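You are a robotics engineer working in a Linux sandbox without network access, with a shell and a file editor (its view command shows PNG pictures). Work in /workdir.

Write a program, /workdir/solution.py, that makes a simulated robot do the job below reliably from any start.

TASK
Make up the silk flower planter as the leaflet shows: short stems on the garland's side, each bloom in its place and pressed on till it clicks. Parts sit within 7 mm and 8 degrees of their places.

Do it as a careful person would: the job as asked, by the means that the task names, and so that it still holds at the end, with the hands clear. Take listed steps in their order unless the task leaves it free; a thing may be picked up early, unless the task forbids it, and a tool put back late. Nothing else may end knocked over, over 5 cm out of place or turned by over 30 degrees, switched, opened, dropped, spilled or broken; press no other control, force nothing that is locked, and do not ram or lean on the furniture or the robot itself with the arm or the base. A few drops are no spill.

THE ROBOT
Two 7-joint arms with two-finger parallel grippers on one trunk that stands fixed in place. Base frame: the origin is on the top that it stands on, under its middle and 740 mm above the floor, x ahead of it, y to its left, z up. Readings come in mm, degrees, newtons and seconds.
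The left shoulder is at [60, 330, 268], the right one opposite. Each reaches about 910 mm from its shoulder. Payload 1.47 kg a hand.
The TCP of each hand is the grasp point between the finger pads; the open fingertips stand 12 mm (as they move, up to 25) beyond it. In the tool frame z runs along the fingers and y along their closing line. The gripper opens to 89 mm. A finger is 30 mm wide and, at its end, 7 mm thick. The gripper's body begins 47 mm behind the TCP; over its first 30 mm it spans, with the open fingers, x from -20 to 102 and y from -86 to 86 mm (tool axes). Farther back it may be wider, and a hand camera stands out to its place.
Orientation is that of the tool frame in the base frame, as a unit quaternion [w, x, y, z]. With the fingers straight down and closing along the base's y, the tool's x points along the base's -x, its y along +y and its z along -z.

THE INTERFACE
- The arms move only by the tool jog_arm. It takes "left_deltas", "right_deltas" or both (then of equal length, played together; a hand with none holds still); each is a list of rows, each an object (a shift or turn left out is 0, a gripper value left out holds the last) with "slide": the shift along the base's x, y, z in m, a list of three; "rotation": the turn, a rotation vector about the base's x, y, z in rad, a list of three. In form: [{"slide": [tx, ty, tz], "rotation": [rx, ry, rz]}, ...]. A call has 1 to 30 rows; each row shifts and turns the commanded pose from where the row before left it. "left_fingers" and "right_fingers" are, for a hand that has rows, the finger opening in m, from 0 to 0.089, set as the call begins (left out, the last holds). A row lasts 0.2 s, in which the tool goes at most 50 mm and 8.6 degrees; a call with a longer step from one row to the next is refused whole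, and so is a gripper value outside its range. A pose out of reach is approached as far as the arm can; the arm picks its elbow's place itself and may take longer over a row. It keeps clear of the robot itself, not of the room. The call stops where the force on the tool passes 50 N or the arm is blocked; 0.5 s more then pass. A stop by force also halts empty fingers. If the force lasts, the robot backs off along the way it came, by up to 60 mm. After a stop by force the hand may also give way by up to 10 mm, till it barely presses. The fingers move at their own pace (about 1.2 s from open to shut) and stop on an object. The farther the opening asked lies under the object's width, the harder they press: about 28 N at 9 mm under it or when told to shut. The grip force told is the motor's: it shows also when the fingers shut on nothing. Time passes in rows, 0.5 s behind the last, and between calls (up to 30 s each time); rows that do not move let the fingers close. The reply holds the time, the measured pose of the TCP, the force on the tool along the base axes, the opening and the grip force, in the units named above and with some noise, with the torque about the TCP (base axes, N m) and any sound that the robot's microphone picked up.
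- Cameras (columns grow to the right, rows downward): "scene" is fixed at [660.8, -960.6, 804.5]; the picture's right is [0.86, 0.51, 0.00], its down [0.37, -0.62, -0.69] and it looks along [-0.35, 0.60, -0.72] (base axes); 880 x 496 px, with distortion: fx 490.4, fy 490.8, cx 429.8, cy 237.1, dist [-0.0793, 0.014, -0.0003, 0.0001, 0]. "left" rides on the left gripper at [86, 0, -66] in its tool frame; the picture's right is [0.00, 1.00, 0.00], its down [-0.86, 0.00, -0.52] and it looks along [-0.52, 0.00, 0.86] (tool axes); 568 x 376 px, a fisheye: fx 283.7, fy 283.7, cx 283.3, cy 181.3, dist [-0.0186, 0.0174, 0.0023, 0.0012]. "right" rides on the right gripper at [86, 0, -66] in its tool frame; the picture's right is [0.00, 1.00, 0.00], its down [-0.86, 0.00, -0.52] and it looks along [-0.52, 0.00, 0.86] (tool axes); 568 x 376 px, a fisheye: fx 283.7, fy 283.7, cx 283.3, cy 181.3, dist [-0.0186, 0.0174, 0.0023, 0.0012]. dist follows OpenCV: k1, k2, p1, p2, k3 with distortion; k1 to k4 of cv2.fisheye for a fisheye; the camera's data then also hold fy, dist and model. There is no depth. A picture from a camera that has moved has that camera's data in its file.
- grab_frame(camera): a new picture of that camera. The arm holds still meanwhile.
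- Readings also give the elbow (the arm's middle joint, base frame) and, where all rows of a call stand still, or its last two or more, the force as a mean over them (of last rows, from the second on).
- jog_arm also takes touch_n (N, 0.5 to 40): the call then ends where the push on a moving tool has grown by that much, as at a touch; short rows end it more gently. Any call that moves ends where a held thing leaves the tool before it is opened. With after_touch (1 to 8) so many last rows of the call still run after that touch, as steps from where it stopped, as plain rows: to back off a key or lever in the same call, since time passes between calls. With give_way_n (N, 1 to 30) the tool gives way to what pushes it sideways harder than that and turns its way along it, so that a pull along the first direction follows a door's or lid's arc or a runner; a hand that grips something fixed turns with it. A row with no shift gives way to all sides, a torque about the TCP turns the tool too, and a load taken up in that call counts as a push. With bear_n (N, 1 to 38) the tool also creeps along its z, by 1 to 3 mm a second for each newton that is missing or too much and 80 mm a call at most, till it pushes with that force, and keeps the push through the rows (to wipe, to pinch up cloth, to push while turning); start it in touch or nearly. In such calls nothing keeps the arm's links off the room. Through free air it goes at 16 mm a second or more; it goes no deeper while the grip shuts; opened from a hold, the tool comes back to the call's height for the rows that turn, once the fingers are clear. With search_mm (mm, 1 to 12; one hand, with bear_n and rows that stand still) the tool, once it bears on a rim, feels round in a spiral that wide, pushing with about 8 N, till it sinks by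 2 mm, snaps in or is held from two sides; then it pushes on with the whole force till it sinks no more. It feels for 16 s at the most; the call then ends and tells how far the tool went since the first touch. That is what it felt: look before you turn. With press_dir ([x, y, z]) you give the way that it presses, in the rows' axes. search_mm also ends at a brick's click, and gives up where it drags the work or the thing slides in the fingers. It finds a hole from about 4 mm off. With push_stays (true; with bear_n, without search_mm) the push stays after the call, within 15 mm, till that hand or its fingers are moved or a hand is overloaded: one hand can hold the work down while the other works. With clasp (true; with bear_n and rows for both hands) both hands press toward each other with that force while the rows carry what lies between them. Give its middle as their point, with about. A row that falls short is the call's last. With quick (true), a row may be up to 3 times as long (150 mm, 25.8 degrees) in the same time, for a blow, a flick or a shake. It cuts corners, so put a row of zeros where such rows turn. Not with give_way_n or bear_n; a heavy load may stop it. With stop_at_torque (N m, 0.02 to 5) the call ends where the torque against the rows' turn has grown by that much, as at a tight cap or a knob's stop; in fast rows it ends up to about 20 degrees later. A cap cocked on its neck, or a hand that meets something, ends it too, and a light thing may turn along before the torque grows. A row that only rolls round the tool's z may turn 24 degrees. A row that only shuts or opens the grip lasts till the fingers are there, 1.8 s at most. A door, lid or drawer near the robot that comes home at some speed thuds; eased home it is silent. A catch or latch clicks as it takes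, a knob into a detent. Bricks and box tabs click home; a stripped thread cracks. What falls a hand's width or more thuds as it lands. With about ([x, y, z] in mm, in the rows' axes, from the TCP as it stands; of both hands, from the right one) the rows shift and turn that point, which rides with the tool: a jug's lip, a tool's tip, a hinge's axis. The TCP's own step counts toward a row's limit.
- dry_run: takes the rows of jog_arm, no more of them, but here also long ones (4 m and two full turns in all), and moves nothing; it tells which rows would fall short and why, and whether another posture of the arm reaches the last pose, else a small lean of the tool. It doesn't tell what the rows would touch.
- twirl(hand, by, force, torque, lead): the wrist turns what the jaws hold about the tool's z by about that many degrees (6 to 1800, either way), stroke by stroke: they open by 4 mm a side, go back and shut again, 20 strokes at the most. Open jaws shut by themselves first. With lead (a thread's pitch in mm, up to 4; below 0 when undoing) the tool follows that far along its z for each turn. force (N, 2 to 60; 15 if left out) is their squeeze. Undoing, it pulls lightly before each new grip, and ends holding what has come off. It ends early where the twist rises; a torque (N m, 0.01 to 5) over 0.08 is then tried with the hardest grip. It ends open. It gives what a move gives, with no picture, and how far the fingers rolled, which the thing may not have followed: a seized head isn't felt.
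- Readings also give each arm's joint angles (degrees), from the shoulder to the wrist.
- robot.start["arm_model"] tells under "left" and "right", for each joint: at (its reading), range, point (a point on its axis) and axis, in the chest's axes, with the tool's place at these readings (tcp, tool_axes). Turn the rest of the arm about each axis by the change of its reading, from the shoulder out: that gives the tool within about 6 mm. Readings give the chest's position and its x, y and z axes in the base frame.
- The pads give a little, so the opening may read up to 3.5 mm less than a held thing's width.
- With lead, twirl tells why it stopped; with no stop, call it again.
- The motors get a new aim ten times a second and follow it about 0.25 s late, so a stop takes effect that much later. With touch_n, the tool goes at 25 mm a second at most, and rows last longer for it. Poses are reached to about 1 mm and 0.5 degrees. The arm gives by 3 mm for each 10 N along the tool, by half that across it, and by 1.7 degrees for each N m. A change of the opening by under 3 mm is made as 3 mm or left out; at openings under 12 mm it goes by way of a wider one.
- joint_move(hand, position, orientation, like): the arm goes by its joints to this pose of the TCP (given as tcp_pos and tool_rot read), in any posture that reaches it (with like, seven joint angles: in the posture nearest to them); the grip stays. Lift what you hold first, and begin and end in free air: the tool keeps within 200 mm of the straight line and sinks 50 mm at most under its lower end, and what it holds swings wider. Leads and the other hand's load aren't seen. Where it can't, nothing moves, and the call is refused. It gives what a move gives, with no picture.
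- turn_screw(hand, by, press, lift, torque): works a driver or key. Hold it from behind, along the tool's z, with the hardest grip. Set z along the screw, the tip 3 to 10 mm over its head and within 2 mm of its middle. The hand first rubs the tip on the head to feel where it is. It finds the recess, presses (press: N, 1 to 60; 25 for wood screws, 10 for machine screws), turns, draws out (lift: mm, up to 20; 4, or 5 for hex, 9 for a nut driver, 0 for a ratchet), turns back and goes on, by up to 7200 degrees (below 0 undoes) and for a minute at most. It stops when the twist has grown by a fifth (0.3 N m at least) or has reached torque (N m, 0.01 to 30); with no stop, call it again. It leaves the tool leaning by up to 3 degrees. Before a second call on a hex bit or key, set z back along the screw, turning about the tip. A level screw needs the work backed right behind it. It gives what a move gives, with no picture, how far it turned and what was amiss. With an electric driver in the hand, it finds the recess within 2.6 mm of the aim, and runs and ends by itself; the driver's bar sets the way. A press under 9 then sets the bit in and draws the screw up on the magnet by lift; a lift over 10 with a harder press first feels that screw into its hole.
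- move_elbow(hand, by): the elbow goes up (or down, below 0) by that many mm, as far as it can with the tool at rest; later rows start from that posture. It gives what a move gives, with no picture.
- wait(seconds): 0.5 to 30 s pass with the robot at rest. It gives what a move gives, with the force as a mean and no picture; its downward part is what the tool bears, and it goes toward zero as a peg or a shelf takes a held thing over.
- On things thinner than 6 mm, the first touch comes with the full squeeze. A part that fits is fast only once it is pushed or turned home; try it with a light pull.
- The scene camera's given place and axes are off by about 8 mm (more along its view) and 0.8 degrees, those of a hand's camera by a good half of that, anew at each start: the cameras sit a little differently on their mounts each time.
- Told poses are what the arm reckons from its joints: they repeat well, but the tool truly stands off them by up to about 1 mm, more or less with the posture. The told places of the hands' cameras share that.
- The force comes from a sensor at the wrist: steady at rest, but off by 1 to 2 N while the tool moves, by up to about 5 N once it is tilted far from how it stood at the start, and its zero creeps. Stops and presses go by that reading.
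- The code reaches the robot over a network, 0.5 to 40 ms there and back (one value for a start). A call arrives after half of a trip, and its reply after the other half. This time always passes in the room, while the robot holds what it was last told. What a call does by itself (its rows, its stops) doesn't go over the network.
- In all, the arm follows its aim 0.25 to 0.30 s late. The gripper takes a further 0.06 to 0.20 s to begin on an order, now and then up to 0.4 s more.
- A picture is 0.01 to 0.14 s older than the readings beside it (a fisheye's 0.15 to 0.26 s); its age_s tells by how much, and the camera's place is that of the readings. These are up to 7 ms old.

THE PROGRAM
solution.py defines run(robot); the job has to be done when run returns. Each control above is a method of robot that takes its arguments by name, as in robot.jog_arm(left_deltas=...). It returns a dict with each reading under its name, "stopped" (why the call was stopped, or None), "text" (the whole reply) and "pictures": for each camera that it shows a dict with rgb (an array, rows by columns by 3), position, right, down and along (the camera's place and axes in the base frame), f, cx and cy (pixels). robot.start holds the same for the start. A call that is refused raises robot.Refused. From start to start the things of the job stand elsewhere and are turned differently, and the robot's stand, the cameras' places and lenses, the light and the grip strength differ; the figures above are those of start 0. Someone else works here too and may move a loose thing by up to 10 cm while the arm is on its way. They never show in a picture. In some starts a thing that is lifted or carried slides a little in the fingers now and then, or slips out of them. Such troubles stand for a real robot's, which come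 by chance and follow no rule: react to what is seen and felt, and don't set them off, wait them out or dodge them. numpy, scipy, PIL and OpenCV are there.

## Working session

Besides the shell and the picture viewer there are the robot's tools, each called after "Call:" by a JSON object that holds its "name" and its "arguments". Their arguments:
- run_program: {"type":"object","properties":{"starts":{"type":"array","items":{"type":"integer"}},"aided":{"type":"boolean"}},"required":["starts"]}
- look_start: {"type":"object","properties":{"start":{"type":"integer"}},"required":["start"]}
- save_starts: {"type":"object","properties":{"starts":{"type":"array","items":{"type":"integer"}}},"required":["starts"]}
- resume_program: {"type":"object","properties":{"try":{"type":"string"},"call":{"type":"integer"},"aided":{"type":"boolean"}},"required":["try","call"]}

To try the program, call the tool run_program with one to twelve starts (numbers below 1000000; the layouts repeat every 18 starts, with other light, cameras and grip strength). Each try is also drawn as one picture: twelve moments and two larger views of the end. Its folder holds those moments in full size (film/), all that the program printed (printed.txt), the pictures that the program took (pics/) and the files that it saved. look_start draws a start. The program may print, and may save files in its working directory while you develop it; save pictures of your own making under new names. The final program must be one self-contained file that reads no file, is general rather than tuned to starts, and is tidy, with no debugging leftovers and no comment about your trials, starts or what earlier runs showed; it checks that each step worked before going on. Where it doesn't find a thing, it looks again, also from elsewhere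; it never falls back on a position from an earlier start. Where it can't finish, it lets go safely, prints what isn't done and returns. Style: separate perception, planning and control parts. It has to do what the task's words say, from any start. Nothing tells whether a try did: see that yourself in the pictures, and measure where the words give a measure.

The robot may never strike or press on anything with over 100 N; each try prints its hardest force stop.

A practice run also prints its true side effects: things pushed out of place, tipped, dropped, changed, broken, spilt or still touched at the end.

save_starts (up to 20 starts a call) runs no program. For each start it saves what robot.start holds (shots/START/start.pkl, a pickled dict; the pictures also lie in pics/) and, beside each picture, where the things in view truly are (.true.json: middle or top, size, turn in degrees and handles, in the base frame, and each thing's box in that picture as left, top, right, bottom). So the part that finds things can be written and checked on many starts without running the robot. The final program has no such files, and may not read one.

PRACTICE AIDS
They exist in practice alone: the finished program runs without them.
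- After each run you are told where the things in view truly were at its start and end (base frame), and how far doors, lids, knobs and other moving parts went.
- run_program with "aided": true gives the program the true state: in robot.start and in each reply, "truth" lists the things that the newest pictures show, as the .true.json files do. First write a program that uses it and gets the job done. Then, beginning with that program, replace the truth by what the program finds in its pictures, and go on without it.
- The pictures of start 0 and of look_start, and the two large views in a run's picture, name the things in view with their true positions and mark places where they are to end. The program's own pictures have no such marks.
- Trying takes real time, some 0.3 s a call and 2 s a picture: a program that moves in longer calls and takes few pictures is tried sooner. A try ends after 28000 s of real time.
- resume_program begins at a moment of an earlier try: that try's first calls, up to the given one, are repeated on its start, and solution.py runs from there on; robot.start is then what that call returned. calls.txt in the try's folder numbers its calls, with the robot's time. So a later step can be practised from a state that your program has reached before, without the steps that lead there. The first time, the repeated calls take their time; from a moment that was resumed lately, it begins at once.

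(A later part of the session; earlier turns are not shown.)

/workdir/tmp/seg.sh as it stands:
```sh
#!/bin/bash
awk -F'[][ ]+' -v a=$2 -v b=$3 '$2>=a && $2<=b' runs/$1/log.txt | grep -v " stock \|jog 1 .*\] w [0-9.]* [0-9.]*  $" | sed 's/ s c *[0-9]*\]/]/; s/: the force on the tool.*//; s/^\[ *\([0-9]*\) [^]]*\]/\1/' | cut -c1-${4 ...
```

Call:
{"name": "run_program", "arguments": {"starts": [84,85,86,87,88,89,90,91,92,93,94,95]}}

```text
start 84: the program ran to its end; ended at 1040 s after 703 calls; force stops 0; side effects: none; picture: runs/037_start84/film.png
truly, at the start (base frame, mm): garland planter middle [343.0, 252.0, 26.0], turned -138.0 degrees; stem holder middle [425.0, 188.0, 31.0], turned -136.0 degrees; short stem middle [419.0, 556.0, 12.0], turned 134.0 degrees; long stem middle [597.0, 453.0, 94.0], turned -135.0 degrees; short stem middle [681.0, 527.0, 12.0], turned -15.0 degrees; long stem middle [616.0, 337.0, 8.0], turned -40.0 degrees; short stem middle [344.0, 410.0, 12.0], turned -171.0 degrees; long stem middle [649.0, 329.0, 13.0], turned 50.0 degrees; silk bloom middle [342.0, 18.0, 20.0], turned 142.0 degrees; silk bloom middle [209.0, 245.0, 20.0], turned -130.0 degrees; silk bloom middle [292.0, 62.0, 20.0], turned 131.0 degrees; silk bloom middle [249.0, -40.0, 20.0], turned 56.0 degrees; silk bloom middle [78.0, 124.0, 20.0], turned -2.0 degrees; silk bloom middle [121.0, 202.0, 20.0], turned 90.0 degrees; stem block middle [534.0, 435.0, 18.0], turned -135.0 degrees; planter leaflet middle [673.0, 108.0, 133.0], turned -146.0 degrees
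truly, at the end (base frame, mm): garland planter middle [344.0, 252.0, 26.0], turned -138.0 degrees; stem holder middle [344.0, 253.0, 39.0], turned -138.0 degrees; short stem middle [352.0, 276.0, 87.0], turned -41.0 degrees; long stem middle [403.0, 279.0, 115.0], turned -73.0 degrees; short stem middle [408.0, 337.0, 87.0], turned 164.0 degrees; long stem middle [277.0, 175.0, 115.0], turned 68.0 degrees; short stem middle [283.0, 220.0, 87.0], turned -145.0 degrees; long stem middle [335.0, 229.0, 115.0], turned 151.0 degrees; silk bloom middle [414.0, 337.0, 160.0], turned -97.0 degrees; silk bloom middle [273.0, 172.0, 215.0], turned 132.0 degrees; silk bloom middle [347.0, 280.0, 160.0], turned -56.0 degrees; silk bloom middle [339.0, 227.0, 215.0], turned 81.0 degrees; silk bloom middle [286.0, 223.0, 160.0], turned 150.0 degrees; silk bloom middle [401.0, 283.0, 215.0], turned 136.0 degrees
Trouble: the left arm was stopped: stopped in row 3 (left hand): the held thing left the tool; the commanded pose is now the measured one. | The planter is made up.

start 85: the program ran to its end; ended at 1321 s after 869 calls; force stops 0; side effects: none; picture: runs/037_start85/film.png
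truly, at the start (base frame, mm): garland planter middle [368.0, -297.0, 26.0], turned -45.0 degrees; stem holder middle [434.0, -226.0, 31.0], turned -43.0 degrees; short stem middle [255.0, 36.0, 9.0], turned -36.0 degrees; long stem middle [144.0, -135.0, 39.0], turned -135.0 degrees; short stem middle [245.0, -299.0, 12.0], turned -28.0 degrees; long stem middle [336.0, 0.0, 8.0], turned 56.0 degrees; short stem middle [84.0, -201.0, 12.0], turned 130.0 degrees; long stem middle [159.0, -268.0, 8.0], turned -167.0 degrees; silk bloom middle [496.0, -508.0, 20.0], turned 4.0 degrees; silk bloom middle [670.0, -426.0, 20.0], turned 147.0 degrees; silk bloom middle [501.0, -406.0, 30.0], turned 135.0 degrees; silk bloom middle [343.0, -416.0, 20.0], turned -40.0 degrees; silk bloom middle [558.0, -602.0, 20.0], turned 152.0 degrees; silk bloom middle [581.0, -315.0, 20.0], turned 36.0 degrees; planter leaflet middle [688.0, -118.0, 133.0], turned -37.0 degrees; stem block middle [202.0, -103.0, 18.0], turned -45.0 degrees
truly, at the end (base frame, mm): garland planter middle [368.0, -297.0, 26.0], turned -45.0 degrees; stem holder middle [368.0, -298.0, 39.0], turned -45.0 degrees; short stem middle [346.0, -296.0, 87.0], turned -21.0 degrees; long stem middle [338.0, -240.0, 115.0], turned 30.0 degrees; short stem middle [402.0, -349.0, 87.0], turned 80.0 degrees; long stem middle [389.0, -302.0, 115.0], turned -170.0 degrees; short stem middle [284.0, -238.0, 87.0], turned -54.0 degrees; long stem middle [452.0, -365.0, 115.0], turned -131.0 degrees; silk bloom middle [281.0, -233.0, 160.0], turned 73.0 degrees; silk bloom middle [334.0, -242.0, 215.0], turned 59.0 degrees; silk bloom middle [342.0, -294.0, 160.0], turned 86.0 degrees; silk bloom middle [393.0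, -301.0, 215.0], turned 31.0 degrees; silk bloom middle [401.0, -353.0, 160.0], turned -51.0 degrees; silk bloom middle [457.0, -362.0, 215.0], turned -62.0 degrees
ped: stopped in row 3 (left hand): the held thing left the tool; the commanded pose is now the measured one. | Trouble: the right arm was stopped: stopped in row 4 (right hand): the held thing left the tool; the commanded pose is now the measured one. | Trouble: the right arm was stopped: stopped in row 4 (right hand): the held thing left the tool; the commanded pose is now the measured one. | The planter is made up.

start 86: the program ran to its end; ended at 1155 s after 734 calls; force stops 0; side effects: none; picture: runs/037_start86/film.png
truly, at the start (base frame, mm): garland planter middle [389.0, -307.0, 26.0], turned 134.0 degrees; stem holder middle [384.0, -104.0, 31.0], turned -59.0 degrees; short stem middle [119.0, -159.0, 9.0], turned 66.0 degrees; long stem middle [18.0, -135.0, 8.0], turned 1.0 degrees; short stem middle [197.0, -390.0, 9.0], turned 155.0 degrees; long stem middle [204.0, 36.0, 11.0], turned 134.0 degrees; short stem middle [250.0, -441.0, 9.0], turned -131.0 degrees; long stem middle [525.0, -227.0, 11.0], turned -167.0 degrees; silk bloom middle [605.0, -636.0, 20.0], turned -89.0 degrees; silk bloom middle [554.0, -313.0, 20.0], turned 154.0 degrees; silk bloom middle [677.0, -414.0, 20.0], turned 78.0 degrees; silk bloom middle [697.0, -499.0, 20.0], turned -46.0 degrees; silk bloom middle [414.0, -465.0, 20.0], turned 61.0 degrees; silk bloom middle [513.0, -468.0, 30.0], turned 105.0 degrees; planter leaflet middle [544.0, 36.0, 133.0], turned -45.0 degrees; stem block middle [202.0, -103.0, 18.0], turned -45.0 degrees
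truly, at the end (base frame, mm): garland planter middle [389.0, -306.0, 26.0], turned 135.0 degrees; stem holder middle [388.0, -306.0, 39.0], turned -45.0 degrees; short stem middle [410.0, -309.0, 87.0], turned 169.0 degrees; long stem middle [300.0, -244.0, 115.0], turned -164.0 degrees; short stem middle [357.0, -254.0, 87.0], turned -74.0 degrees; long stem middle [416.0, -364.0, 115.0], turned -155.0 degrees; short stem middle [470.0, -365.0, 87.0], turned 124.0 degrees; long stem middle [358.0, -305.0, 115.0], turned -143.0 degrees; silk bloom middle [473.0, -369.0, 160.0], turned -158.0 degrees; silk bloom middle [421.0, -362.0, 215.0], turned 155.0 degrees; silk bloom middle [414.0, -310.0, 160.0], turned 19.0 degrees; silk bloom middle [362.0, -302.0, 215.0], turned 116.0 degrees; silk bloom middle [358.0, -250.0, 160.0], turned 176.0 degrees; silk bloom middle [307.0, -244.0, 215.0], turned 167.0 degrees
Trouble: the short stem sticks 6 mm above its place. | The planter is made up.

start 87: the program ran to its end; ended at 922 s after 622 calls; force stops 0; side effects: none; picture: runs/037_start87/film.png
truly, at the start (base frame, mm): garland planter middle [331.0, 255.0, 26.0], turned -133.0 degrees; stem holder middle [417.0, 191.0, 31.0], turned -135.0 degrees; short stem middle [539.0, 306.0, 12.0], turned 80.0 degrees; long stem middle [601.0, 279.0, 11.0], turned -147.0 degrees; short stem middle [678.0, 452.0, 9.0], turned 135.0 degrees; long stem middle [646.0, 372.0, 8.0], turned 142.0 degrees; short stem middle [472.0, 556.0, 12.0], turned 31.0 degrees; long stem middle [305.0, 464.0, 11.0], turned -165.0 degrees; silk bloom middle [273.0, 69.0, 20.0], turned -15.0 degrees; silk bloom middle [260.0, -24.0, 20.0], turned 177.0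 degrees; silk bloom middle [100.0, -70.0, 20.0], turned -70.0 degrees; silk bloom middle [33.0, 88.0, 20.0], turned -61.0 degrees; silk bloom middle [400.0, 69.0, 20.0], turned 68.0 degrees; silk bloom middle [174.0, 246.0, 20.0], turned -120.0 degrees; planter leaflet middle [580.0, 36.0, 133.0], turned -137.0 degrees; bloom board middle [166.0, 67.0, 12.0], turned -135.0 degrees
truly, at the end (base frame, mm): garland planter middle [329.0, 258.0, 26.0], turned -134.0 degrees; stem holder middle [330.0, 258.0, 39.0], turned -134.0 degrees; short stem middle [277.0, 220.0, 87.0], turned -50.0 degrees; long stem middle [380.0, 292.0, 115.0], turned 177.0 degrees; short stem middle [330.0, 280.0, 87.0], turned -123.0 degrees; long stem middle [324.0, 229.0, 115.0], turned -138.0 degrees; short stem middle [389.0, 341.0, 87.0], turned -103.0 degrees; long stem middle [268.0, 175.0, 115.0], turned 96.0 degrees; silk bloom middle [389.0, 347.0, 160.0], turned 98.0 degrees; silk bloom middle [384.0, 292.0, 215.0], turned -126.0 degrees; silk bloom middle [333.0, 284.0, 160.0], turned 113.0 degrees; silk bloom middle [327.0, 232.0, 215.0], turned -104.0 degrees; silk bloom middle [274.0, 224.0, 160.0], turned 159.0 degrees; silk bloom middle [269.0, 171.0, 215.0], turned -31.0 degrees
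The planter is made up.

start 88: the program ran to its end; ended at 1035 s after 724 calls; force stops 0; side effects: none; picture: runs/037_start88/film.png
truly, at the start (base frame, mm): garland planter middle [339.0, 269.0, 26.0], turned -135.0 degrees; stem holder middle [397.0, 185.0, 31.0], turned -134.0 degrees; short stem middle [278.0, 334.0, 12.0], turned 59.0 degrees; long stem middle [438.0, 553.0, 14.0], turned -122.0 degrees; short stem middle [373.0, 547.0, 9.0], turned 12.0 degrees; long stem middle [553.0, 409.0, 94.0], turned -135.0 degrees; short stem middle [529.0, 172.0, 12.0], turned 60.0 degrees; long stem middle [635.0, 329.0, 11.0], turned -170.0 degrees; silk bloom middle [216.0, 126.0, 30.0], turned -132.0 degrees; silk bloom middle [167.0, 226.0, 20.0], turned -55.0 degrees; silk bloom middle [297.0, 38.0, 20.0], turned 66.0 degrees; silk bloom middle [114.0, 148.0, 20.0], turned 129.0 degrees; silk bloom middle [187.0, -61.0, 20.0], turned 58.0 degrees; silk bloom middle [79.0, 81.0, 20.0], turned -78.0 degrees; stem block middle [534.0, 435.0, 18.0], turned -135.0 degrees; planter leaflet middle [618.0, 27.0, 133.0], turned -140.0 degrees
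truly, at the end (base frame, mm): garland planter middle [340.0, 268.0, 26.0], turned -135.0 degrees; stem holder middle [340.0, 270.0, 39.0], turned -135.0 degrees; short stem middle [284.0, 232.0, 87.0], turned -79.0 degrees; long stem middle [400.0, 303.0, 115.0], turned -10.0 degrees; short stem middle [399.0, 353.0, 87.0], turned -146.0 degrees; long stem middle [275.0, 181.0, 115.0], turned -112.0 degrees; short stem middle [344.0, 293.0, 87.0], turned -80.0 degrees; long stem middle [332.0, 246.0, 115.0], turned 162.0 degrees; silk bloom middle [402.0, 356.0, 160.0], turned 19.0 degrees; silk bloom middle [276.0, 185.0, 215.0], turned 28.0 degrees; silk bloom middle [342.0, 299.0, 160.0], turned -175.0 degrees; silk bloom middle [336.0, 244.0, 215.0], turned 160.0 degrees; silk bloom middle [283.0, 237.0, 160.0], turned 164.0 degrees; silk bloom middle [395.0, 303.0, 215.0], turned -69.0 degrees
Trouble: the red bloom does not click. | The planter is made up.

start 89: the program ran to its end; ended at 1406 s after 907 calls; force stops 0; side effects: none; picture: runs/037_start89/film.png
truly, at the start (base frame, mm): garland planter middle [336.0, 252.0, 26.0], turned -132.0 degrees; stem holder middle [417.0, 191.0, 31.0], turned -135.0 degrees; short stem middle [335.0, 515.0, 12.0], turned 144.0 degrees; long stem middle [585.0, 322.0, 11.0], turned 174.0 degrees; short stem middle [628.0, 417.0, 12.0], turned 58.0 degrees; long stem middle [411.0, 575.0, 11.0], turned 44.0 degrees; short stem middle [215.0, 295.0, 12.0], turned 27.0 degrees; long stem middle [483.0, 147.0, 11.0], turned -103.0 degrees; silk bloom middle [129.0, 176.0, 20.0], turned -34.0 degrees; silk bloom middle [125.0, 77.0, 30.0], turned -132.0 degrees; silk bloom middle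 [235.0, 20.0, 17.0], turned 10.0 degrees; silk bloom middle [311.0, 1.0, 20.0], turned -72.0 degrees; silk bloom middle [385.0, 52.0, 20.0], turned 116.0 degrees; silk bloom middle [184.0, -65.0, 20.0], turned 123.0 degrees; planter leaflet middle [572.0, 36.0, 133.0], turned -135.0 degrees; stem block middle [534.0, 435.0, 18.0], turned -135.0 degrees
truly, at the end (base frame, mm): garland planter middle [337.0, 252.0, 26.0], turned -132.0 degrees; stem holder middle [335.0, 252.0, 39.0], turned -132.0 degrees; short stem middle [284.0, 213.0, 87.0], turned -45.0 degrees; long stem middle [387.0, 289.0, 115.0], turned 165.0 degrees; short stem middle [333.0, 275.0, 87.0], turned -145.0 degrees; long stem middle [273.0, 167.0, 115.0], turned 138.0 degrees; short stem middle [396.0, 336.0, 87.0], turned -56.0 degrees; long stem middle [328.0, 228.0, 114.0], turned 148.0 degrees; silk bloom middle [394.0, 340.0, 160.0], turned 131.0 degrees; silk bloom middle [277.0, 164.0, 215.0], turned 180.0 degrees; silk bloom middle [337.0, 278.0, 160.0], turned -33.0 degrees; silk bloom middle [329.0, 227.0, 215.0], turned -131.0 degrees; silk bloom middle [279.0, 217.0, 160.0], turned -149.0 degrees; silk bloom middle [394.0, 287.0, 215.0], turned -83.0 degrees
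Trouble: the left arm was stopped: stopped in row 4 (left hand): the held thing left the tool; the commanded pose is now the measured one. | Trouble: the short stem sticks 8 mm above its place. | Trouble: no stem is seen standing in hole 2. | Trouble: the red bloom is no longer where it was seen. | The planter is made up.

start 90: the program ran to its end; ended at 960 s after 649 calls; force stops 0; side effects: none; picture: runs/037_start90/film.png
truly, at the start (base frame, mm): garland planter middle [323.0, -425.0, 26.0], turned -132.0 degrees; stem holder middle [441.0, -217.0, 31.0], turned 149.0 degrees; short stem middle [164.0, -197.0, 12.0], turned -41.0 degrees; long stem middle [217.0, 60.0, 11.0], turned -24.0 degrees; short stem middle [182.0, -128.0, 66.0], turned -45.0 degrees; long stem middle [61.0, -202.0, 11.0], turned -40.0 degrees; short stem middle [269.0, -274.0, 12.0], turned -155.0 degrees; long stem middle [311.0, -34.0, 11.0], turned -87.0 degrees; silk bloom middle [551.0, -592.0, 20.0], turned -121.0 degrees; silk bloom middle [494.0, -547.0, 20.0], turned 102.0 degrees; silk bloom middle [702.0, -412.0, 20.0], turned -176.0 degrees; silk bloom middle [631.0, -378.0, 20.0], turned -142.0 degrees; silk bloom middle [531.0, -377.0, 30.0], turned -38.0 degrees; silk bloom middle [663.0, -575.0, 20.0], turned -35.0 degrees; planter leaflet middle [550.0, -11.0, 133.0], turned -45.0 degrees; stem block middle [202.0, -103.0, 18.0], turned -45.0 degrees
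truly, at the end (base frame, mm): garland planter middle [321.0, -423.0, 26.0], turned -132.0 degrees; stem holder middle [320.0, -422.0, 39.0], turned 48.0 degrees; short stem middle [380.0, -337.0, 87.0], turned -69.0 degrees; long stem middle [372.0, -385.0, 115.0], turned 161.0 degrees; short stem middle [327.0, -394.0, 87.0], turned 11.0 degrees; long stem middle [256.0, -509.0, 115.0], turned 172.0 degrees; short stem middle [266.0, -462.0, 87.0], turned -91.0 degrees; long stem middle [314.0, -445.0, 115.0], turned 142.0 degrees; silk bloom middle [266.0, -457.0, 160.0], turned -24.0 degrees; silk bloom middle [261.0, -510.0, 215.0], turned 7.0 degrees; silk bloom middle [323.0, -395.0, 160.0], turned 107.0 degrees; silk bloom middle [317.0, -448.0, 215.0], turned 92.0 degrees; silk bloom middle [378.0, -331.0, 160.0], turned -46.0 degrees; silk bloom middle [378.0, -388.0, 215.0], turned -153.0 degrees
The planter is made up.

start 91: the program ran to its end; ended at 1013 s after 695 calls; force stops 0; side effects: none; picture: runs/037_start91/film.png
truly, at the start (base frame, mm): garland planter middle [322.0, -246.0, 26.0], turned -46.0 degrees; stem holder middle [411.0, -211.0, 31.0], turned -45.0 degrees; short stem middle [396.0, -51.0, 12.0], turned 151.0 degrees; long stem middle [311.0, -36.0, 11.0], turned 70.0 degrees; short stem middle [147.0, -93.0, 66.0], turned -45.0 degrees; long stem middle [138.0, -214.0, 11.0], turned -75.0 degrees; short stem middle [231.0, 16.0, 12.0], turned 129.0 degrees; long stem middle [296.0, 173.0, 14.0], turned -173.0 degrees; silk bloom middle [332.0, -389.0, 20.0], turned -20.0 degrees; silk bloom middle [621.0, -345.0, 20.0], turned -51.0 degrees; silk bloom middle [627.0, -542.0, 20.0], turned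 14.0 degrees; silk bloom middle [497.0, -399.0, 30.0], turned -70.0 degrees; silk bloom middle [290.0, -327.0, 20.0], turned -129.0 degrees; silk bloom middle [441.0, -503.0, 20.0], turned -175.0 degrees; planter leaflet middle [549.0, 12.0, 133.0], turned -47.0 degrees; stem block middle [166.0, -67.0, 18.0], turned -45.0 degrees
truly, at the end (base frame, mm): garland planter middle [323.0, -246.0, 26.0], turned -46.0 degrees; stem holder middle [323.0, -246.0, 39.0], turned -46.0 degrees; short stem middle [297.0, -239.0, 87.0], turned 78.0 degrees; long stem middle [404.0, -312.0, 115.0], turned -177.0 degrees; short stem middle [241.0, -184.0, 87.0], turned -39.0 degrees; long stem middle [292.0, -195.0, 115.0], turned -103.0 degrees; short stem middle [354.0, -299.0, 87.0], turned 101.0 degrees; long stem middle [353.0, -248.0, 115.0], turned 28.0 degrees; silk bloom middle [353.0, -305.0, 160.0], turned -89.0 degrees; silk bloom middle [411.0, -313.0, 215.0], turned -141.0 degrees; silk bloom middle [295.0, -245.0, 160.0], turned -8.0 degrees; silk bloom middle [349.0, -250.0, 215.0], turned -118.0 degrees; silk bloom middle [236.0, -181.0, 160.0], turned 135.0 degrees; silk bloom middle [295.0, -191.0, 215.0], turned -152.0 degrees
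Trouble: the long stem sticks 17 mm above its place. | The planter is made up.

start 92: the program ran to its end; ended at 1019 s after 695 calls; force stops 0; side effects: none; picture: runs/037_start92/film.png
truly, at the start (base frame, mm): garland planter middle [325.0, -326.0, 26.0], turned -128.0 degrees; stem holder middle [426.0, -141.0, 31.0], turned 141.0 degrees; short stem middle [297.0, 9.0, 12.0], turned 7.0 degrees; long stem middle [183.0, -39.0, 94.0], turned -45.0 degrees; short stem middle [105.0, -199.0, 12.0], turned 105.0 degrees; long stem middle [287.0, -103.0, 8.0], turned -150.0 degrees; short stem middle [119.0, 38.0, 12.0], turned 101.0 degrees; long stem middle [199.0, -258.0, 11.0], turned 44.0 degrees; silk bloom middle [757.0, -438.0, 20.0], turned 102.0 degrees; silk bloom middle [492.0, -349.0, 20.0], turned 169.0 degrees; silk bloom middle [549.0, -590.0, 20.0], turned 58.0 degrees; silk bloom middle [631.0, -369.0, 20.0], turned 58.0 degrees; silk bloom middle [375.0, -433.0, 20.0], turned 174.0 degrees; silk bloom middle [601.0, -470.0, 30.0], turned -27.0 degrees; planter leaflet middle [612.0, -86.0, 133.0], turned -48.0 degrees; stem block middle [202.0, -103.0, 18.0], turned -45.0 degrees
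truly, at the end (base frame, mm): garland planter middle [326.0, -327.0, 26.0], turned -128.0 degrees; stem holder middle [324.0, -327.0, 39.0], turned 52.0 degrees; short stem middle [376.0, -230.0, 87.0], turned 87.0 degrees; long stem middle [321.0, -357.0, 115.0], turned -133.0 degrees; short stem middle [326.0, -305.0, 87.0], turned -72.0 degrees; long stem middle [270.0, -423.0, 115.0], turned -144.0 degrees; short stem middle [271.0, -372.0, 87.0], turned -108.0 degrees; long stem middle [371.0, -286.0, 115.0], turned 167.0 degrees; silk bloom middle [273.0, -367.0, 160.0], turned -10.0 degrees; silk bloom middle [375.0, -287.0, 215.0], turned 122.0 degrees; silk bloom middle [325.0, -301.0, 160.0], turned 126.0 degrees; silk bloom middle [324.0, -354.0, 215.0], turned -47.0 degrees; silk bloom middle [375.0, -234.0, 160.0], turned -109.0 degrees; silk bloom middle [276.0, -422.0, 215.0], turned -133.0 degrees
Trouble: the right arm was stopped on its way: stopped (right hand): the held thing left the tool; the commanded pose is now the measured one. | The planter is made up.

start 93: the program ran to its end; ended at 960 s after 650 calls; force stops 0; side effects: none; picture: runs/037_start93/film.png
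truly, at the start (base frame, mm): garland planter middle [352.0, 277.0, 26.0], turned -136.0 degrees; stem holder middle [417.0, 191.0, 31.0], turned -135.0 degrees; short stem middle [723.0, 430.0, 12.0], turned -51.0 degrees; long stem middle [734.0, 297.0, 8.0], turned -93.0 degrees; short stem middle [577.0, 343.0, 12.0], turned -163.0 degrees; long stem middle [381.0, 486.0, 11.0], turned -19.0 degrees; short stem middle [447.0, 540.0, 12.0], turned 22.0 degrees; long stem middle [259.0, 384.0, 11.0], turned 8.0 degrees; silk bloom middle [169.0, 182.0, 20.0], turned -69.0 degrees; silk bloom middle [272.0, -26.0, 20.0], turned 175.0 degrees; silk bloom middle [301.0, 65.0, 20.0], turned -59.0 degrees; silk bloom middle [42.0, 109.0, 20.0], turned -81.0 degrees; silk bloom middle [462.0, 115.0, 20.0], turned 135.0 degrees; silk bloom middle [183.0, -90.0, 20.0], turned 159.0 degrees; planter leaflet middle [598.0, 35.0, 133.0], turned -137.0 degrees; bloom board middle [166.0, 67.0, 12.0], turned -135.0 degrees
truly, at the end (base frame, mm): garland planter middle [350.0, 279.0, 26.0], turned -136.0 degrees; stem holder middle [349.0, 280.0, 39.0], turned -136.0 degrees; short stem middle [353.0, 301.0, 87.0], turned -90.0 degrees; long stem middle [287.0, 199.0, 115.0], turned 81.0 degrees; short stem middle [295.0, 244.0, 87.0], turned -52.0 degrees; long stem middle [342.0, 256.0, 115.0], turned 143.0 degrees; short stem middle [414.0, 359.0, 87.0], turned -86.0 degrees; long stem middle [401.0, 312.0, 115.0], turned -180.0 degrees; silk bloom middle [414.0, 364.0, 160.0], turned 58.0 degrees; silk bloom middle [289.0, 194.0, 215.0], turned -170.0 degrees; silk bloom middle [353.0, 305.0, 160.0], turned 76.0 degrees; silk bloom middle [346.0, 253.0, 215.0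], turned -89.0 degrees; silk bloom middle [292.0, 248.0, 160.0], turned -163.0 degrees; silk bloom middle [405.0, 312.0, 215.0], turned -134.0 degrees
The planter is made up.

start 94: the program ran to its end; ended at 976 s after 655 calls; force stops 0; side effects: none; picture: runs/037_start94/film.png
truly, at the start (base frame, mm): garland planter middle [351.0, 265.0, 26.0], turned -133.0 degrees; stem holder middle [422.0, 156.0, 31.0], turned 32.0 degrees; short stem middle [205.0, 343.0, 12.0], turned 63.0 degrees; long stem middle [711.0, 435.0, 11.0], turned -148.0 degrees; short stem middle [606.0, 312.0, 12.0], turned -37.0 degrees; long stem middle [339.0, 489.0, 11.0], turned 54.0 degrees; short stem middle [487.0, 526.0, 12.0], turned 54.0 degrees; long stem middle [784.0, 345.0, 8.0], turned 50.0 degrees; silk bloom middle [169.0, 12.0, 30.0], turned 16.0 degrees; silk bloom middle [175.0, 181.0, 20.0], turned 167.0 degrees; silk bloom middle [238.0, -38.0, 20.0], turned -88.0 degrees; silk bloom middle [90.0, -46.0, 20.0], turned -105.0 degrees; silk bloom middle [297.0, 24.0, 20.0], turned 6.0 degrees; silk bloom middle [102.0, 141.0, 20.0], turned 69.0 degrees; planter leaflet middle [543.0, 13.0, 133.0], turned -134.0 degrees; stem block middle [534.0, 435.0, 18.0], turned -135.0 degrees
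truly, at the end (base frame, mm): garland planter middle [351.0, 265.0, 26.0], turned -133.0 degrees; stem holder middle [349.0, 265.0, 39.0], turned 47.0 degrees; short stem middle [353.0, 286.0, 87.0], turned -79.0 degrees; long stem middle [343.0, 241.0, 115.0], turned 146.0 degrees; short stem middle [411.0, 349.0, 87.0], turned -77.0 degrees; long stem middle [399.0, 300.0, 115.0], turned 172.0 degrees; short stem middle [298.0, 226.0, 87.0], turned -53.0 degrees; long stem middle [286.0, 173.0, 115.0], turned -149.0 degrees; silk bloom middle [412.0, 354.0, 160.0], turned -127.0 degrees; silk bloom middle [404.0, 300.0, 215.0], turned -117.0 degrees; silk bloom middle [352.0, 291.0, 160.0], turned 108.0 degrees; silk bloom middle [346.0, 239.0, 215.0], turned -67.0 degrees; silk bloom middle [296.0, 230.0, 160.0], turned 92.0 degrees; silk bloom middle [291.0, 173.0, 215.0], turned 77.0 degrees
The planter is made up.

start 95: the program ran to its end; ended at 1236 s after 801 calls; force stops 0; side effects: none; picture: runs/037_start95/film.png
truly, at the start (base frame, mm): garland planter middle [339.0, 269.0, 26.0], turned -135.0 degrees; stem holder middle [496.0, 221.0, 31.0], turned -142.0 degrees; short stem middle [365.0, 587.0, 12.0], turned -12.0 degrees; long stem middle [630.0, 420.0, 11.0], turned 49.0 degrees; short stem middle [620.0, 348.0, 12.0], turned 14.0 degrees; long stem middle [262.0, 378.0, 11.0], turned -135.0 degrees; short stem middle [411.0, 448.0, 12.0], turned -71.0 degrees; long stem middle [510.0, 365.0, 94.0], turned -135.0 degrees; silk bloom middle [194.0, -70.0, 20.0], turned 178.0 degrees; silk bloom middle [242.0, 68.0, 20.0], turned -71.0 degrees; silk bloom middle [378.0, 104.0, 20.0], turned -48.0 degrees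; silk bloom middle [183.0, 359.0, 20.0], turned -97.0 degrees; silk bloom middle [81.0, -43.0, 20.0], turned -62.0 degrees; silk bloom middle [82.0, 137.0, 17.0], turned -149.0 degrees; stem block middle [534.0, 435.0, 18.0], turned -135.0 degrees; planter leaflet middle [638.0, 58.0, 133.0], turned -125.0 degrees
truly, at the end (base frame, mm): garland planter middle [341.0, 268.0, 26.0], turned -135.0 degrees; stem holder middle [340.0, 267.0, 39.0], turned -135.0 degrees; short stem middle [402.0, 349.0, 87.0], turned -104.0 degrees; long stem middle [333.0, 241.0, 115.0], turned 157.0 degrees; short stem middle [344.0, 290.0, 87.0], turned -85.0 degrees; long stem middle [272.0, 182.0, 115.0], turned 180.0 degrees; short stem middle [286.0, 229.0, 87.0], turned -77.0 degrees; long stem middle [400.0, 295.0, 114.0], turned -66.0 degrees; silk bloom middle [403.0, 356.0, 160.0], turned -24.0 degrees; silk bloom middle [400.0, 298.0, 215.0], turned -53.0 degrees; silk bloom middle [342.0, 296.0, 160.0], turned 72.0 degrees; silk bloom middle [337.0, 237.0, 215.0], turned -135.0 degrees; silk bloom middle [285.0, 234.0, 160.0], turned 65.0 degrees; silk bloom middle [277.0, 182.0, 215.0], turned -175.0 degrees
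Trouble: the red bloom is no longer where it was seen. | The planter is made up.
```

```bash
cd /workdir; cat build.sh; cat tmp/lg.sh; ls -d */ | head -50; ls tries | tail -15
```

```text
#!/bin/bash
cd /workdir; cat "$@" > solution.py; python3 -m py_compile solution.py
#!/bin/bash
# compact log: tmp/lg.sh RUN from to width
tmp/seg.sh $1 ${2:-0} ${3:-9999} ${4:-170} | awk '/REFUSED/{n++; next} {if(n) print "   ("n" refused)"; n=0; print}'
__pycache__/
pics/
runs/
shots/
src/
src_bak1/
src_bak10/
src_bak2/
src_bak3/
src_bak4/
src_bak5/
src_bak6/
src_bak7/
src_bak8/
src_bak9/
start0/
tmp/ls: cannot access 'tries': No such file or directory
```

```bash
cd /workdir; cat tmp/meas.py; echo ------; cat tmp/meas_p.py; echo -----; cat tmp/m035.txt
```

```text
import numpy as np,sys
H=np.array([(x,-16.0*(-1)**i) for i,x in enumerate(np.linspace(-105,105,6))])
for line in open(sys.argv[1]):
    v=[float(x) for x in line.split()]; s,px,py,pyaw,hx,hy=v[:6]; B=np.array(v[6:]).reshape(-1,3); a=np.radians(pyaw); R=np.array([[np.cos(a),-np.sin(a)],[np.sin(a),np.cos(a)]])
    L=(B[:,:2]-[hx,hy])@R; k=np.argmin(np.linalg.norm(L[:,None]-H,axis=2),1); d=np.linalg.norm(L-H[k],axis=1)
    ok=sorted(k)==list(range(6)) and all((z==160)==(i%2==0) for z,i in zip(B[:,2],k))
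    print(int(s),'rows right' if ok else 'WRONG','holder off %.1f'%np.hypot(px-hx,py-hy),'bloom offsets',d[np.argsort(k)].round(1),'colours by list order',[int(i) for i in k])
------
import numpy as np,sys
H=np.array([(x,-16.0*(-1)**i) for i,x in enumerate(np.linspace(-105,105,6))])
for line in open(sys.argv[1]):
    v=[float(x) for x in line.split()]; s,px,py,pyaw,hx,hy=v[:6]; B=np.array(v[6:]).reshape(-1,3); a=np.radians(pyaw); R=np.array([[np.cos(a),-np.sin(a)],[np.sin(a),np.cos(a)]])
    L=(B[:,:2]-[px,py])@R; k=np.argmin(np.linalg.norm(L[:,None]-H,axis=2),1); d=np.linalg.norm(L-H[k],axis=1)
    ok=sorted(k)==list(range(6)) and all((z==160)==(i%2==0) for z,i in zip(B[:,2],k))
    print(int(s),'rows right' if ok else 'WRONG','holder off %.1f'%np.hypot(px-hx,py-hy),'bloom offsets',d[np.argsort(k)].round(1),'colours by list order',[int(i) for i in k])
-----
72 323 -425 -132 323 -426 268 -462 160 265 -514 215 325 -399 160 320 -452 215 381 -338 160 381 -392 215
73 323 -246 -45 323 -246 237 -182 160 412 -310 215 298 -242 160 353 -252 215 353 -302 160 294 -190 215
74 326 -327 -128 324 -327 375 -234 160 277 -421 215 325 -301 160 324 -353 215 273 -367 160 378 -291 215
75 352 277 -136 352 276 295 244 160 408 308 215 356 302 160 352 252 215 416 360 160 286 192 215
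76 352 265 -133 350 264 409 352 160 404 300 215 353 291 160 347 238 215 295 228 160 290 176 215
77 337 268 -135 338 267 281 234 160 398 299 215 340 296 160 335 240 215 400 352 160 276 181 215
78 381 -290 -45 381 -291 296 -225 160 348 -234 215 355 -287 160 407 -294 215 415 -346 160 471 -355 215
79 340 268 -135 339 267 402 352 160 278 179 215 343 294 160 338 244 215 282 234 160 399 299 215
80 365 -299 -46 365 -299 280 -233 160 331 -243 215 339 -295 160 391 -303 215 395 -356 160 455 -363 215
81 277 -350 68 277 -349 254 -455 160 304 -243 215 285 -377 160 270 -323 215 316 -297 160 243 -403 215
82 341 268 -135 339 268 402 353 160 279 180 215 342 297 160 336 238 215 283 234 160 396 301 215
83 394 -292 -46 395 -292 310 -227 160 478 -357 215 368 -288 160 420 -296 215 424 -350 160 363 -236 215
```

```bash
cd /workdir; ls runs | tail -14; for s in 86 89 91; do echo "=== $s"; tmp/lg.sh 037_start$s 0 999 200 | grep -B10 -A4 TROUBLE | cut -c1-220 | head -90; done
```

```text
036_start81
036_start82
037_start84
037_start85
037_start86
037_start87
037_start88
037_start89
037_start90
037_start91
037_start92
037_start93
037_start94
037_start95
=== 86
363 restudy short moved [ 0.9 -0.1 -0.8] 
369    jog 9 [ 196.1 -406.5   32.4] F [-0.3  0.2 -0.5] w 26.4 0.0  
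372 picked left short [ 201.6 -391.9   10.7] -> [ 357.  -251.4   86.9] mount True cost 23+21+42 open 26 w 8.0
380 load dfoot [ 0.6 -0.2 -0.3] dang 0.8 | 
380 holder 
   (1 refused)
388 load dfoot [ 0.7 -0.1 -0.5] dang 1.2 | 
390    jog 9 [ 363.5 -228.3  118.6] F [-0.3  0.1  0.2] w 8.0 28.1 stopped in row 7 (left hand)
393    jog 9 [ 362.6 -231.6  112.5] F [ 0.2  0.2 -0.3] w 8.0 27.7  
394    jog 7 [ 362.8 -231.6  105.7] F [ 0.2  0.1 -0.2] w 8.0 27.4 stopped in row 6 (left hand)
394 TROUBLE the short stem sticks 6 mm above its place ['run', 'advance', 'put_home', 'plant_stem', 'sink']
397 load dfoot [ 0.4 -0.2 -0.7] dang 1.2 | 
403 load dfoot [2.8 0.3 0.8] dang 1.4 | 
446 PLAN right short [ 133.  -181.7   11.7] -> [ 357.5 -251.    87.1] mount True cost 13+26+34 open 26
454 restudy short moved [-0.1 -0.8 -0.3] 
=== 89
179 holder 
184 load dfoot [-0.4  0.4  0. ] dang 0.2 | 
186    jog 9 [349.9 218.9 148.9] F [0.8 0.4 0.8] w 6.0 26.1  
187    jog 8 [350.8 218.8 111.3] F [1.3 0.4 2.2] w 6.0 25.9  
195 stem stands 3 
195 PLAN left short [334.4 514.5  16.5] -> [458.3 522.8  16.3] mount False cost 41+41+4 open 26
203 restudy short moved [ 0.4 -0.5 -0.1] 
208    jog 9 [356.2 494.5  32. ] F [0.5 0.2 0.6] w 25.9 0.0  
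211 picked left short [334.8 514.   16.3] -> [458.3 522.8  16.3] mount False cost 41+37+4 open 26 w 7.9
213    jog 4 [484.7 534.9  66. ] F [0.4 0.  1. ] w 0.0 22.4 stopped in row 4 (left hand): the held thing left the tool; the comman 
213 TROUBLE the left arm was stopped: stopped in row 4 (left hand): the held thing left the tool; the commanded pose is now the measured one ['set_down', 'bring', 'glide', 'feel']
254 PLAN left long [410.5 574.4  15.2] -> [277.5 164.1 113.9] mount True cost 12+30+13 open 26
262 restudy long moved [-0.1  0.2 -0.1] 
268    jog 9 [406.  571.3  33.1] F [ 0.9 -0.5  1.4] w 25.6 0.1  
271 picked left long [410.3 574.6  15.1] -> [277.5 164.1 113.9] mount True cost 12+28+10 open 26 w 6.0
--
338 PLAN left short [626.8 416.3  16.6] -> [337.5 279.   86.8] mount True cost 5+37+43 open 26
345 restudy short moved [-0.1 -0.7  0.4] 
350    jog 9 [620.9 400.8  34.3] F [ 0.6 -0.1  1.6] w 25.6 0.0  
353 picked left short [626.7 415.6  17. ] -> [337.5 279.   86.8] mount True cost 5+27+43 open 26 w 7.9
361 load dfoot [ 2.  -0.2  0.1] dang 2.3 | 
361 holder 
365 load dfoot [-0.3 -0.3 -0.6] dang 0.4 | 
367    jog 9 [333.5 298.7 118.9] F [ 0.3 -0.8  1.9] w 7.9 26.8 stopped in row 7 (left hand)
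370    jog 9 [333.8 295.5 112.9] F [ 0.2 -0.8  1.5] w 7.9 27.1  
371    jog 7 [333.8 295.4 110.1] F [ 0.1 -0.5  2. ] w 7.9 26.9 stopped in row 4 (left hand)
371 TROUBLE the short stem sticks 8 mm above its place ['run', 'advance', 'put_home', 'plant_stem', 'sink']
374 load dfoot [ 0.1 -0.1 -0.1] dang 0.3 | 
380 load dfoot [-0.   0.7 -0.8] dang 0.9 | 
381    jog 8 [695.9 356.   38.1] F [ 0.8 -0.2  2.1] w 7.9 27.2 stopped in row 8 (left hand)
431 TROUBLE no stem is seen standing in hole 2 ['run', 'advance', 'check_stem', 'check_hole']
473 PLAN left short [676.3 361.3  11.6] -> [338.  278.5  87.1] mount True cost 13+22+38 open 26
480 restudy short moved [-0. -0.  0.] 
486    jog 9 [688.3 354.5  30.8] F [-0.2 -0.2  1.1] w 25.6 0.0  
489 picked left short [676.2 361.3  11.6] -> [338.  278.5  87.1] mount True cost 5+20+40 open 26 w 7.9
--
526    jog 9 [443.8 548.3  39.6] F [0.1 0.  1.2] w 25.9 0.0  
529 picked left short [488.3 557.7  11.3] -> [281.6 216.5  86.8] mount True cost 94+47+18 open 26 w 6.0
539 load dfoot [ 0.8  0.  -0.3] dang 0.4 | 
539 holder 
546 load dfoot [ 0.2 -0.6  0.8] dang 0.4 | 
548    jog 9 [278.5 239.8 173.8] F [ 0.6 -1.   1.9] w 6.0 25.9  
549    jog 8 [278.5 240.  135.8] F [ 0.5 -0.8  1.7] w 6.0 25.3  
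557 stem stands 4 
557 PLAN left red [183.5 -64.9  26.7] -> [390.6 288.3 220.8] mount True cost 0+12+7 open 62
566 restudy red moved [0.1 0.  0.2] 
570 TROUBLE the red bloom is no longer where it was seen ['run', 'advance', 'pick', 'confirm']
610 PLAN left red [121.8 -93.7  19.8] -> [390.6 288.3 220.8] mount True cost 0+7+7 open 62
619 restudy red moved [1.2 0.9 0.7] 
627 restudy red moved [-0.2 -0.2  0.2] 
632    jog 9 [125.  -95.3  33.5] F [1.4 0.2 1.7] w 61.9 0.1  
=== 91
159 restudy long moved [-1.3  0.   0.9] 
164    jog 9 [264.3 168.4  33.3] F [ 0.  -0.4  0.2] w 25.9 0.0  
167 picked right long [296.6 172.6  10.5] -> [ 347.9 -251.   114. ] mount True cost 62+5+39 open 26 w 6.1
176 load dfoot [-0.   0.3  0.8] dang 1.1 | 
176 holder 
181 load dfoot [ 1.2  0.3 -3.4] dang 4.7 | 
183    jog 9 [ 345.1 -225.5  127.3] F [ 1.   0.8 -0.2] w 6.1 26.7 stopped in row 6 (right hand)
186    jog 9 [ 345.9 -228.9  127.5] F [ 0.6  0.9 -0.6] w 6.1 26.9 stopped in row 6 (right hand)
189    jog 9 [ 344.8 -222.1  120.3] F [ 2.3  2.7 -0.4] w 6.1 27.1  
190    jog 7 [ 344.4 -223.5  113.3] F [ 0.9  0.6 -0.8] w 6.1 27.1 stopped in row 1 (right hand)
190 TROUBLE the long stem sticks 17 mm above its place ['run', 'advance', 'put_home', 'plant_stem', 'sink']
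193 load dfoot [ 1.2 -0.1 -2.3] dang 3.5 | 
198 load dfoot [-1.1  0.1  2.2] dang 2.8 | 
239 PLAN right long [209.9 171.6   8.8] -> [ 348.9 -251.5  114.2] mount True cost 25+15+8 open 26
245 restudy long moved [0.2 0.2 1.6] 
```

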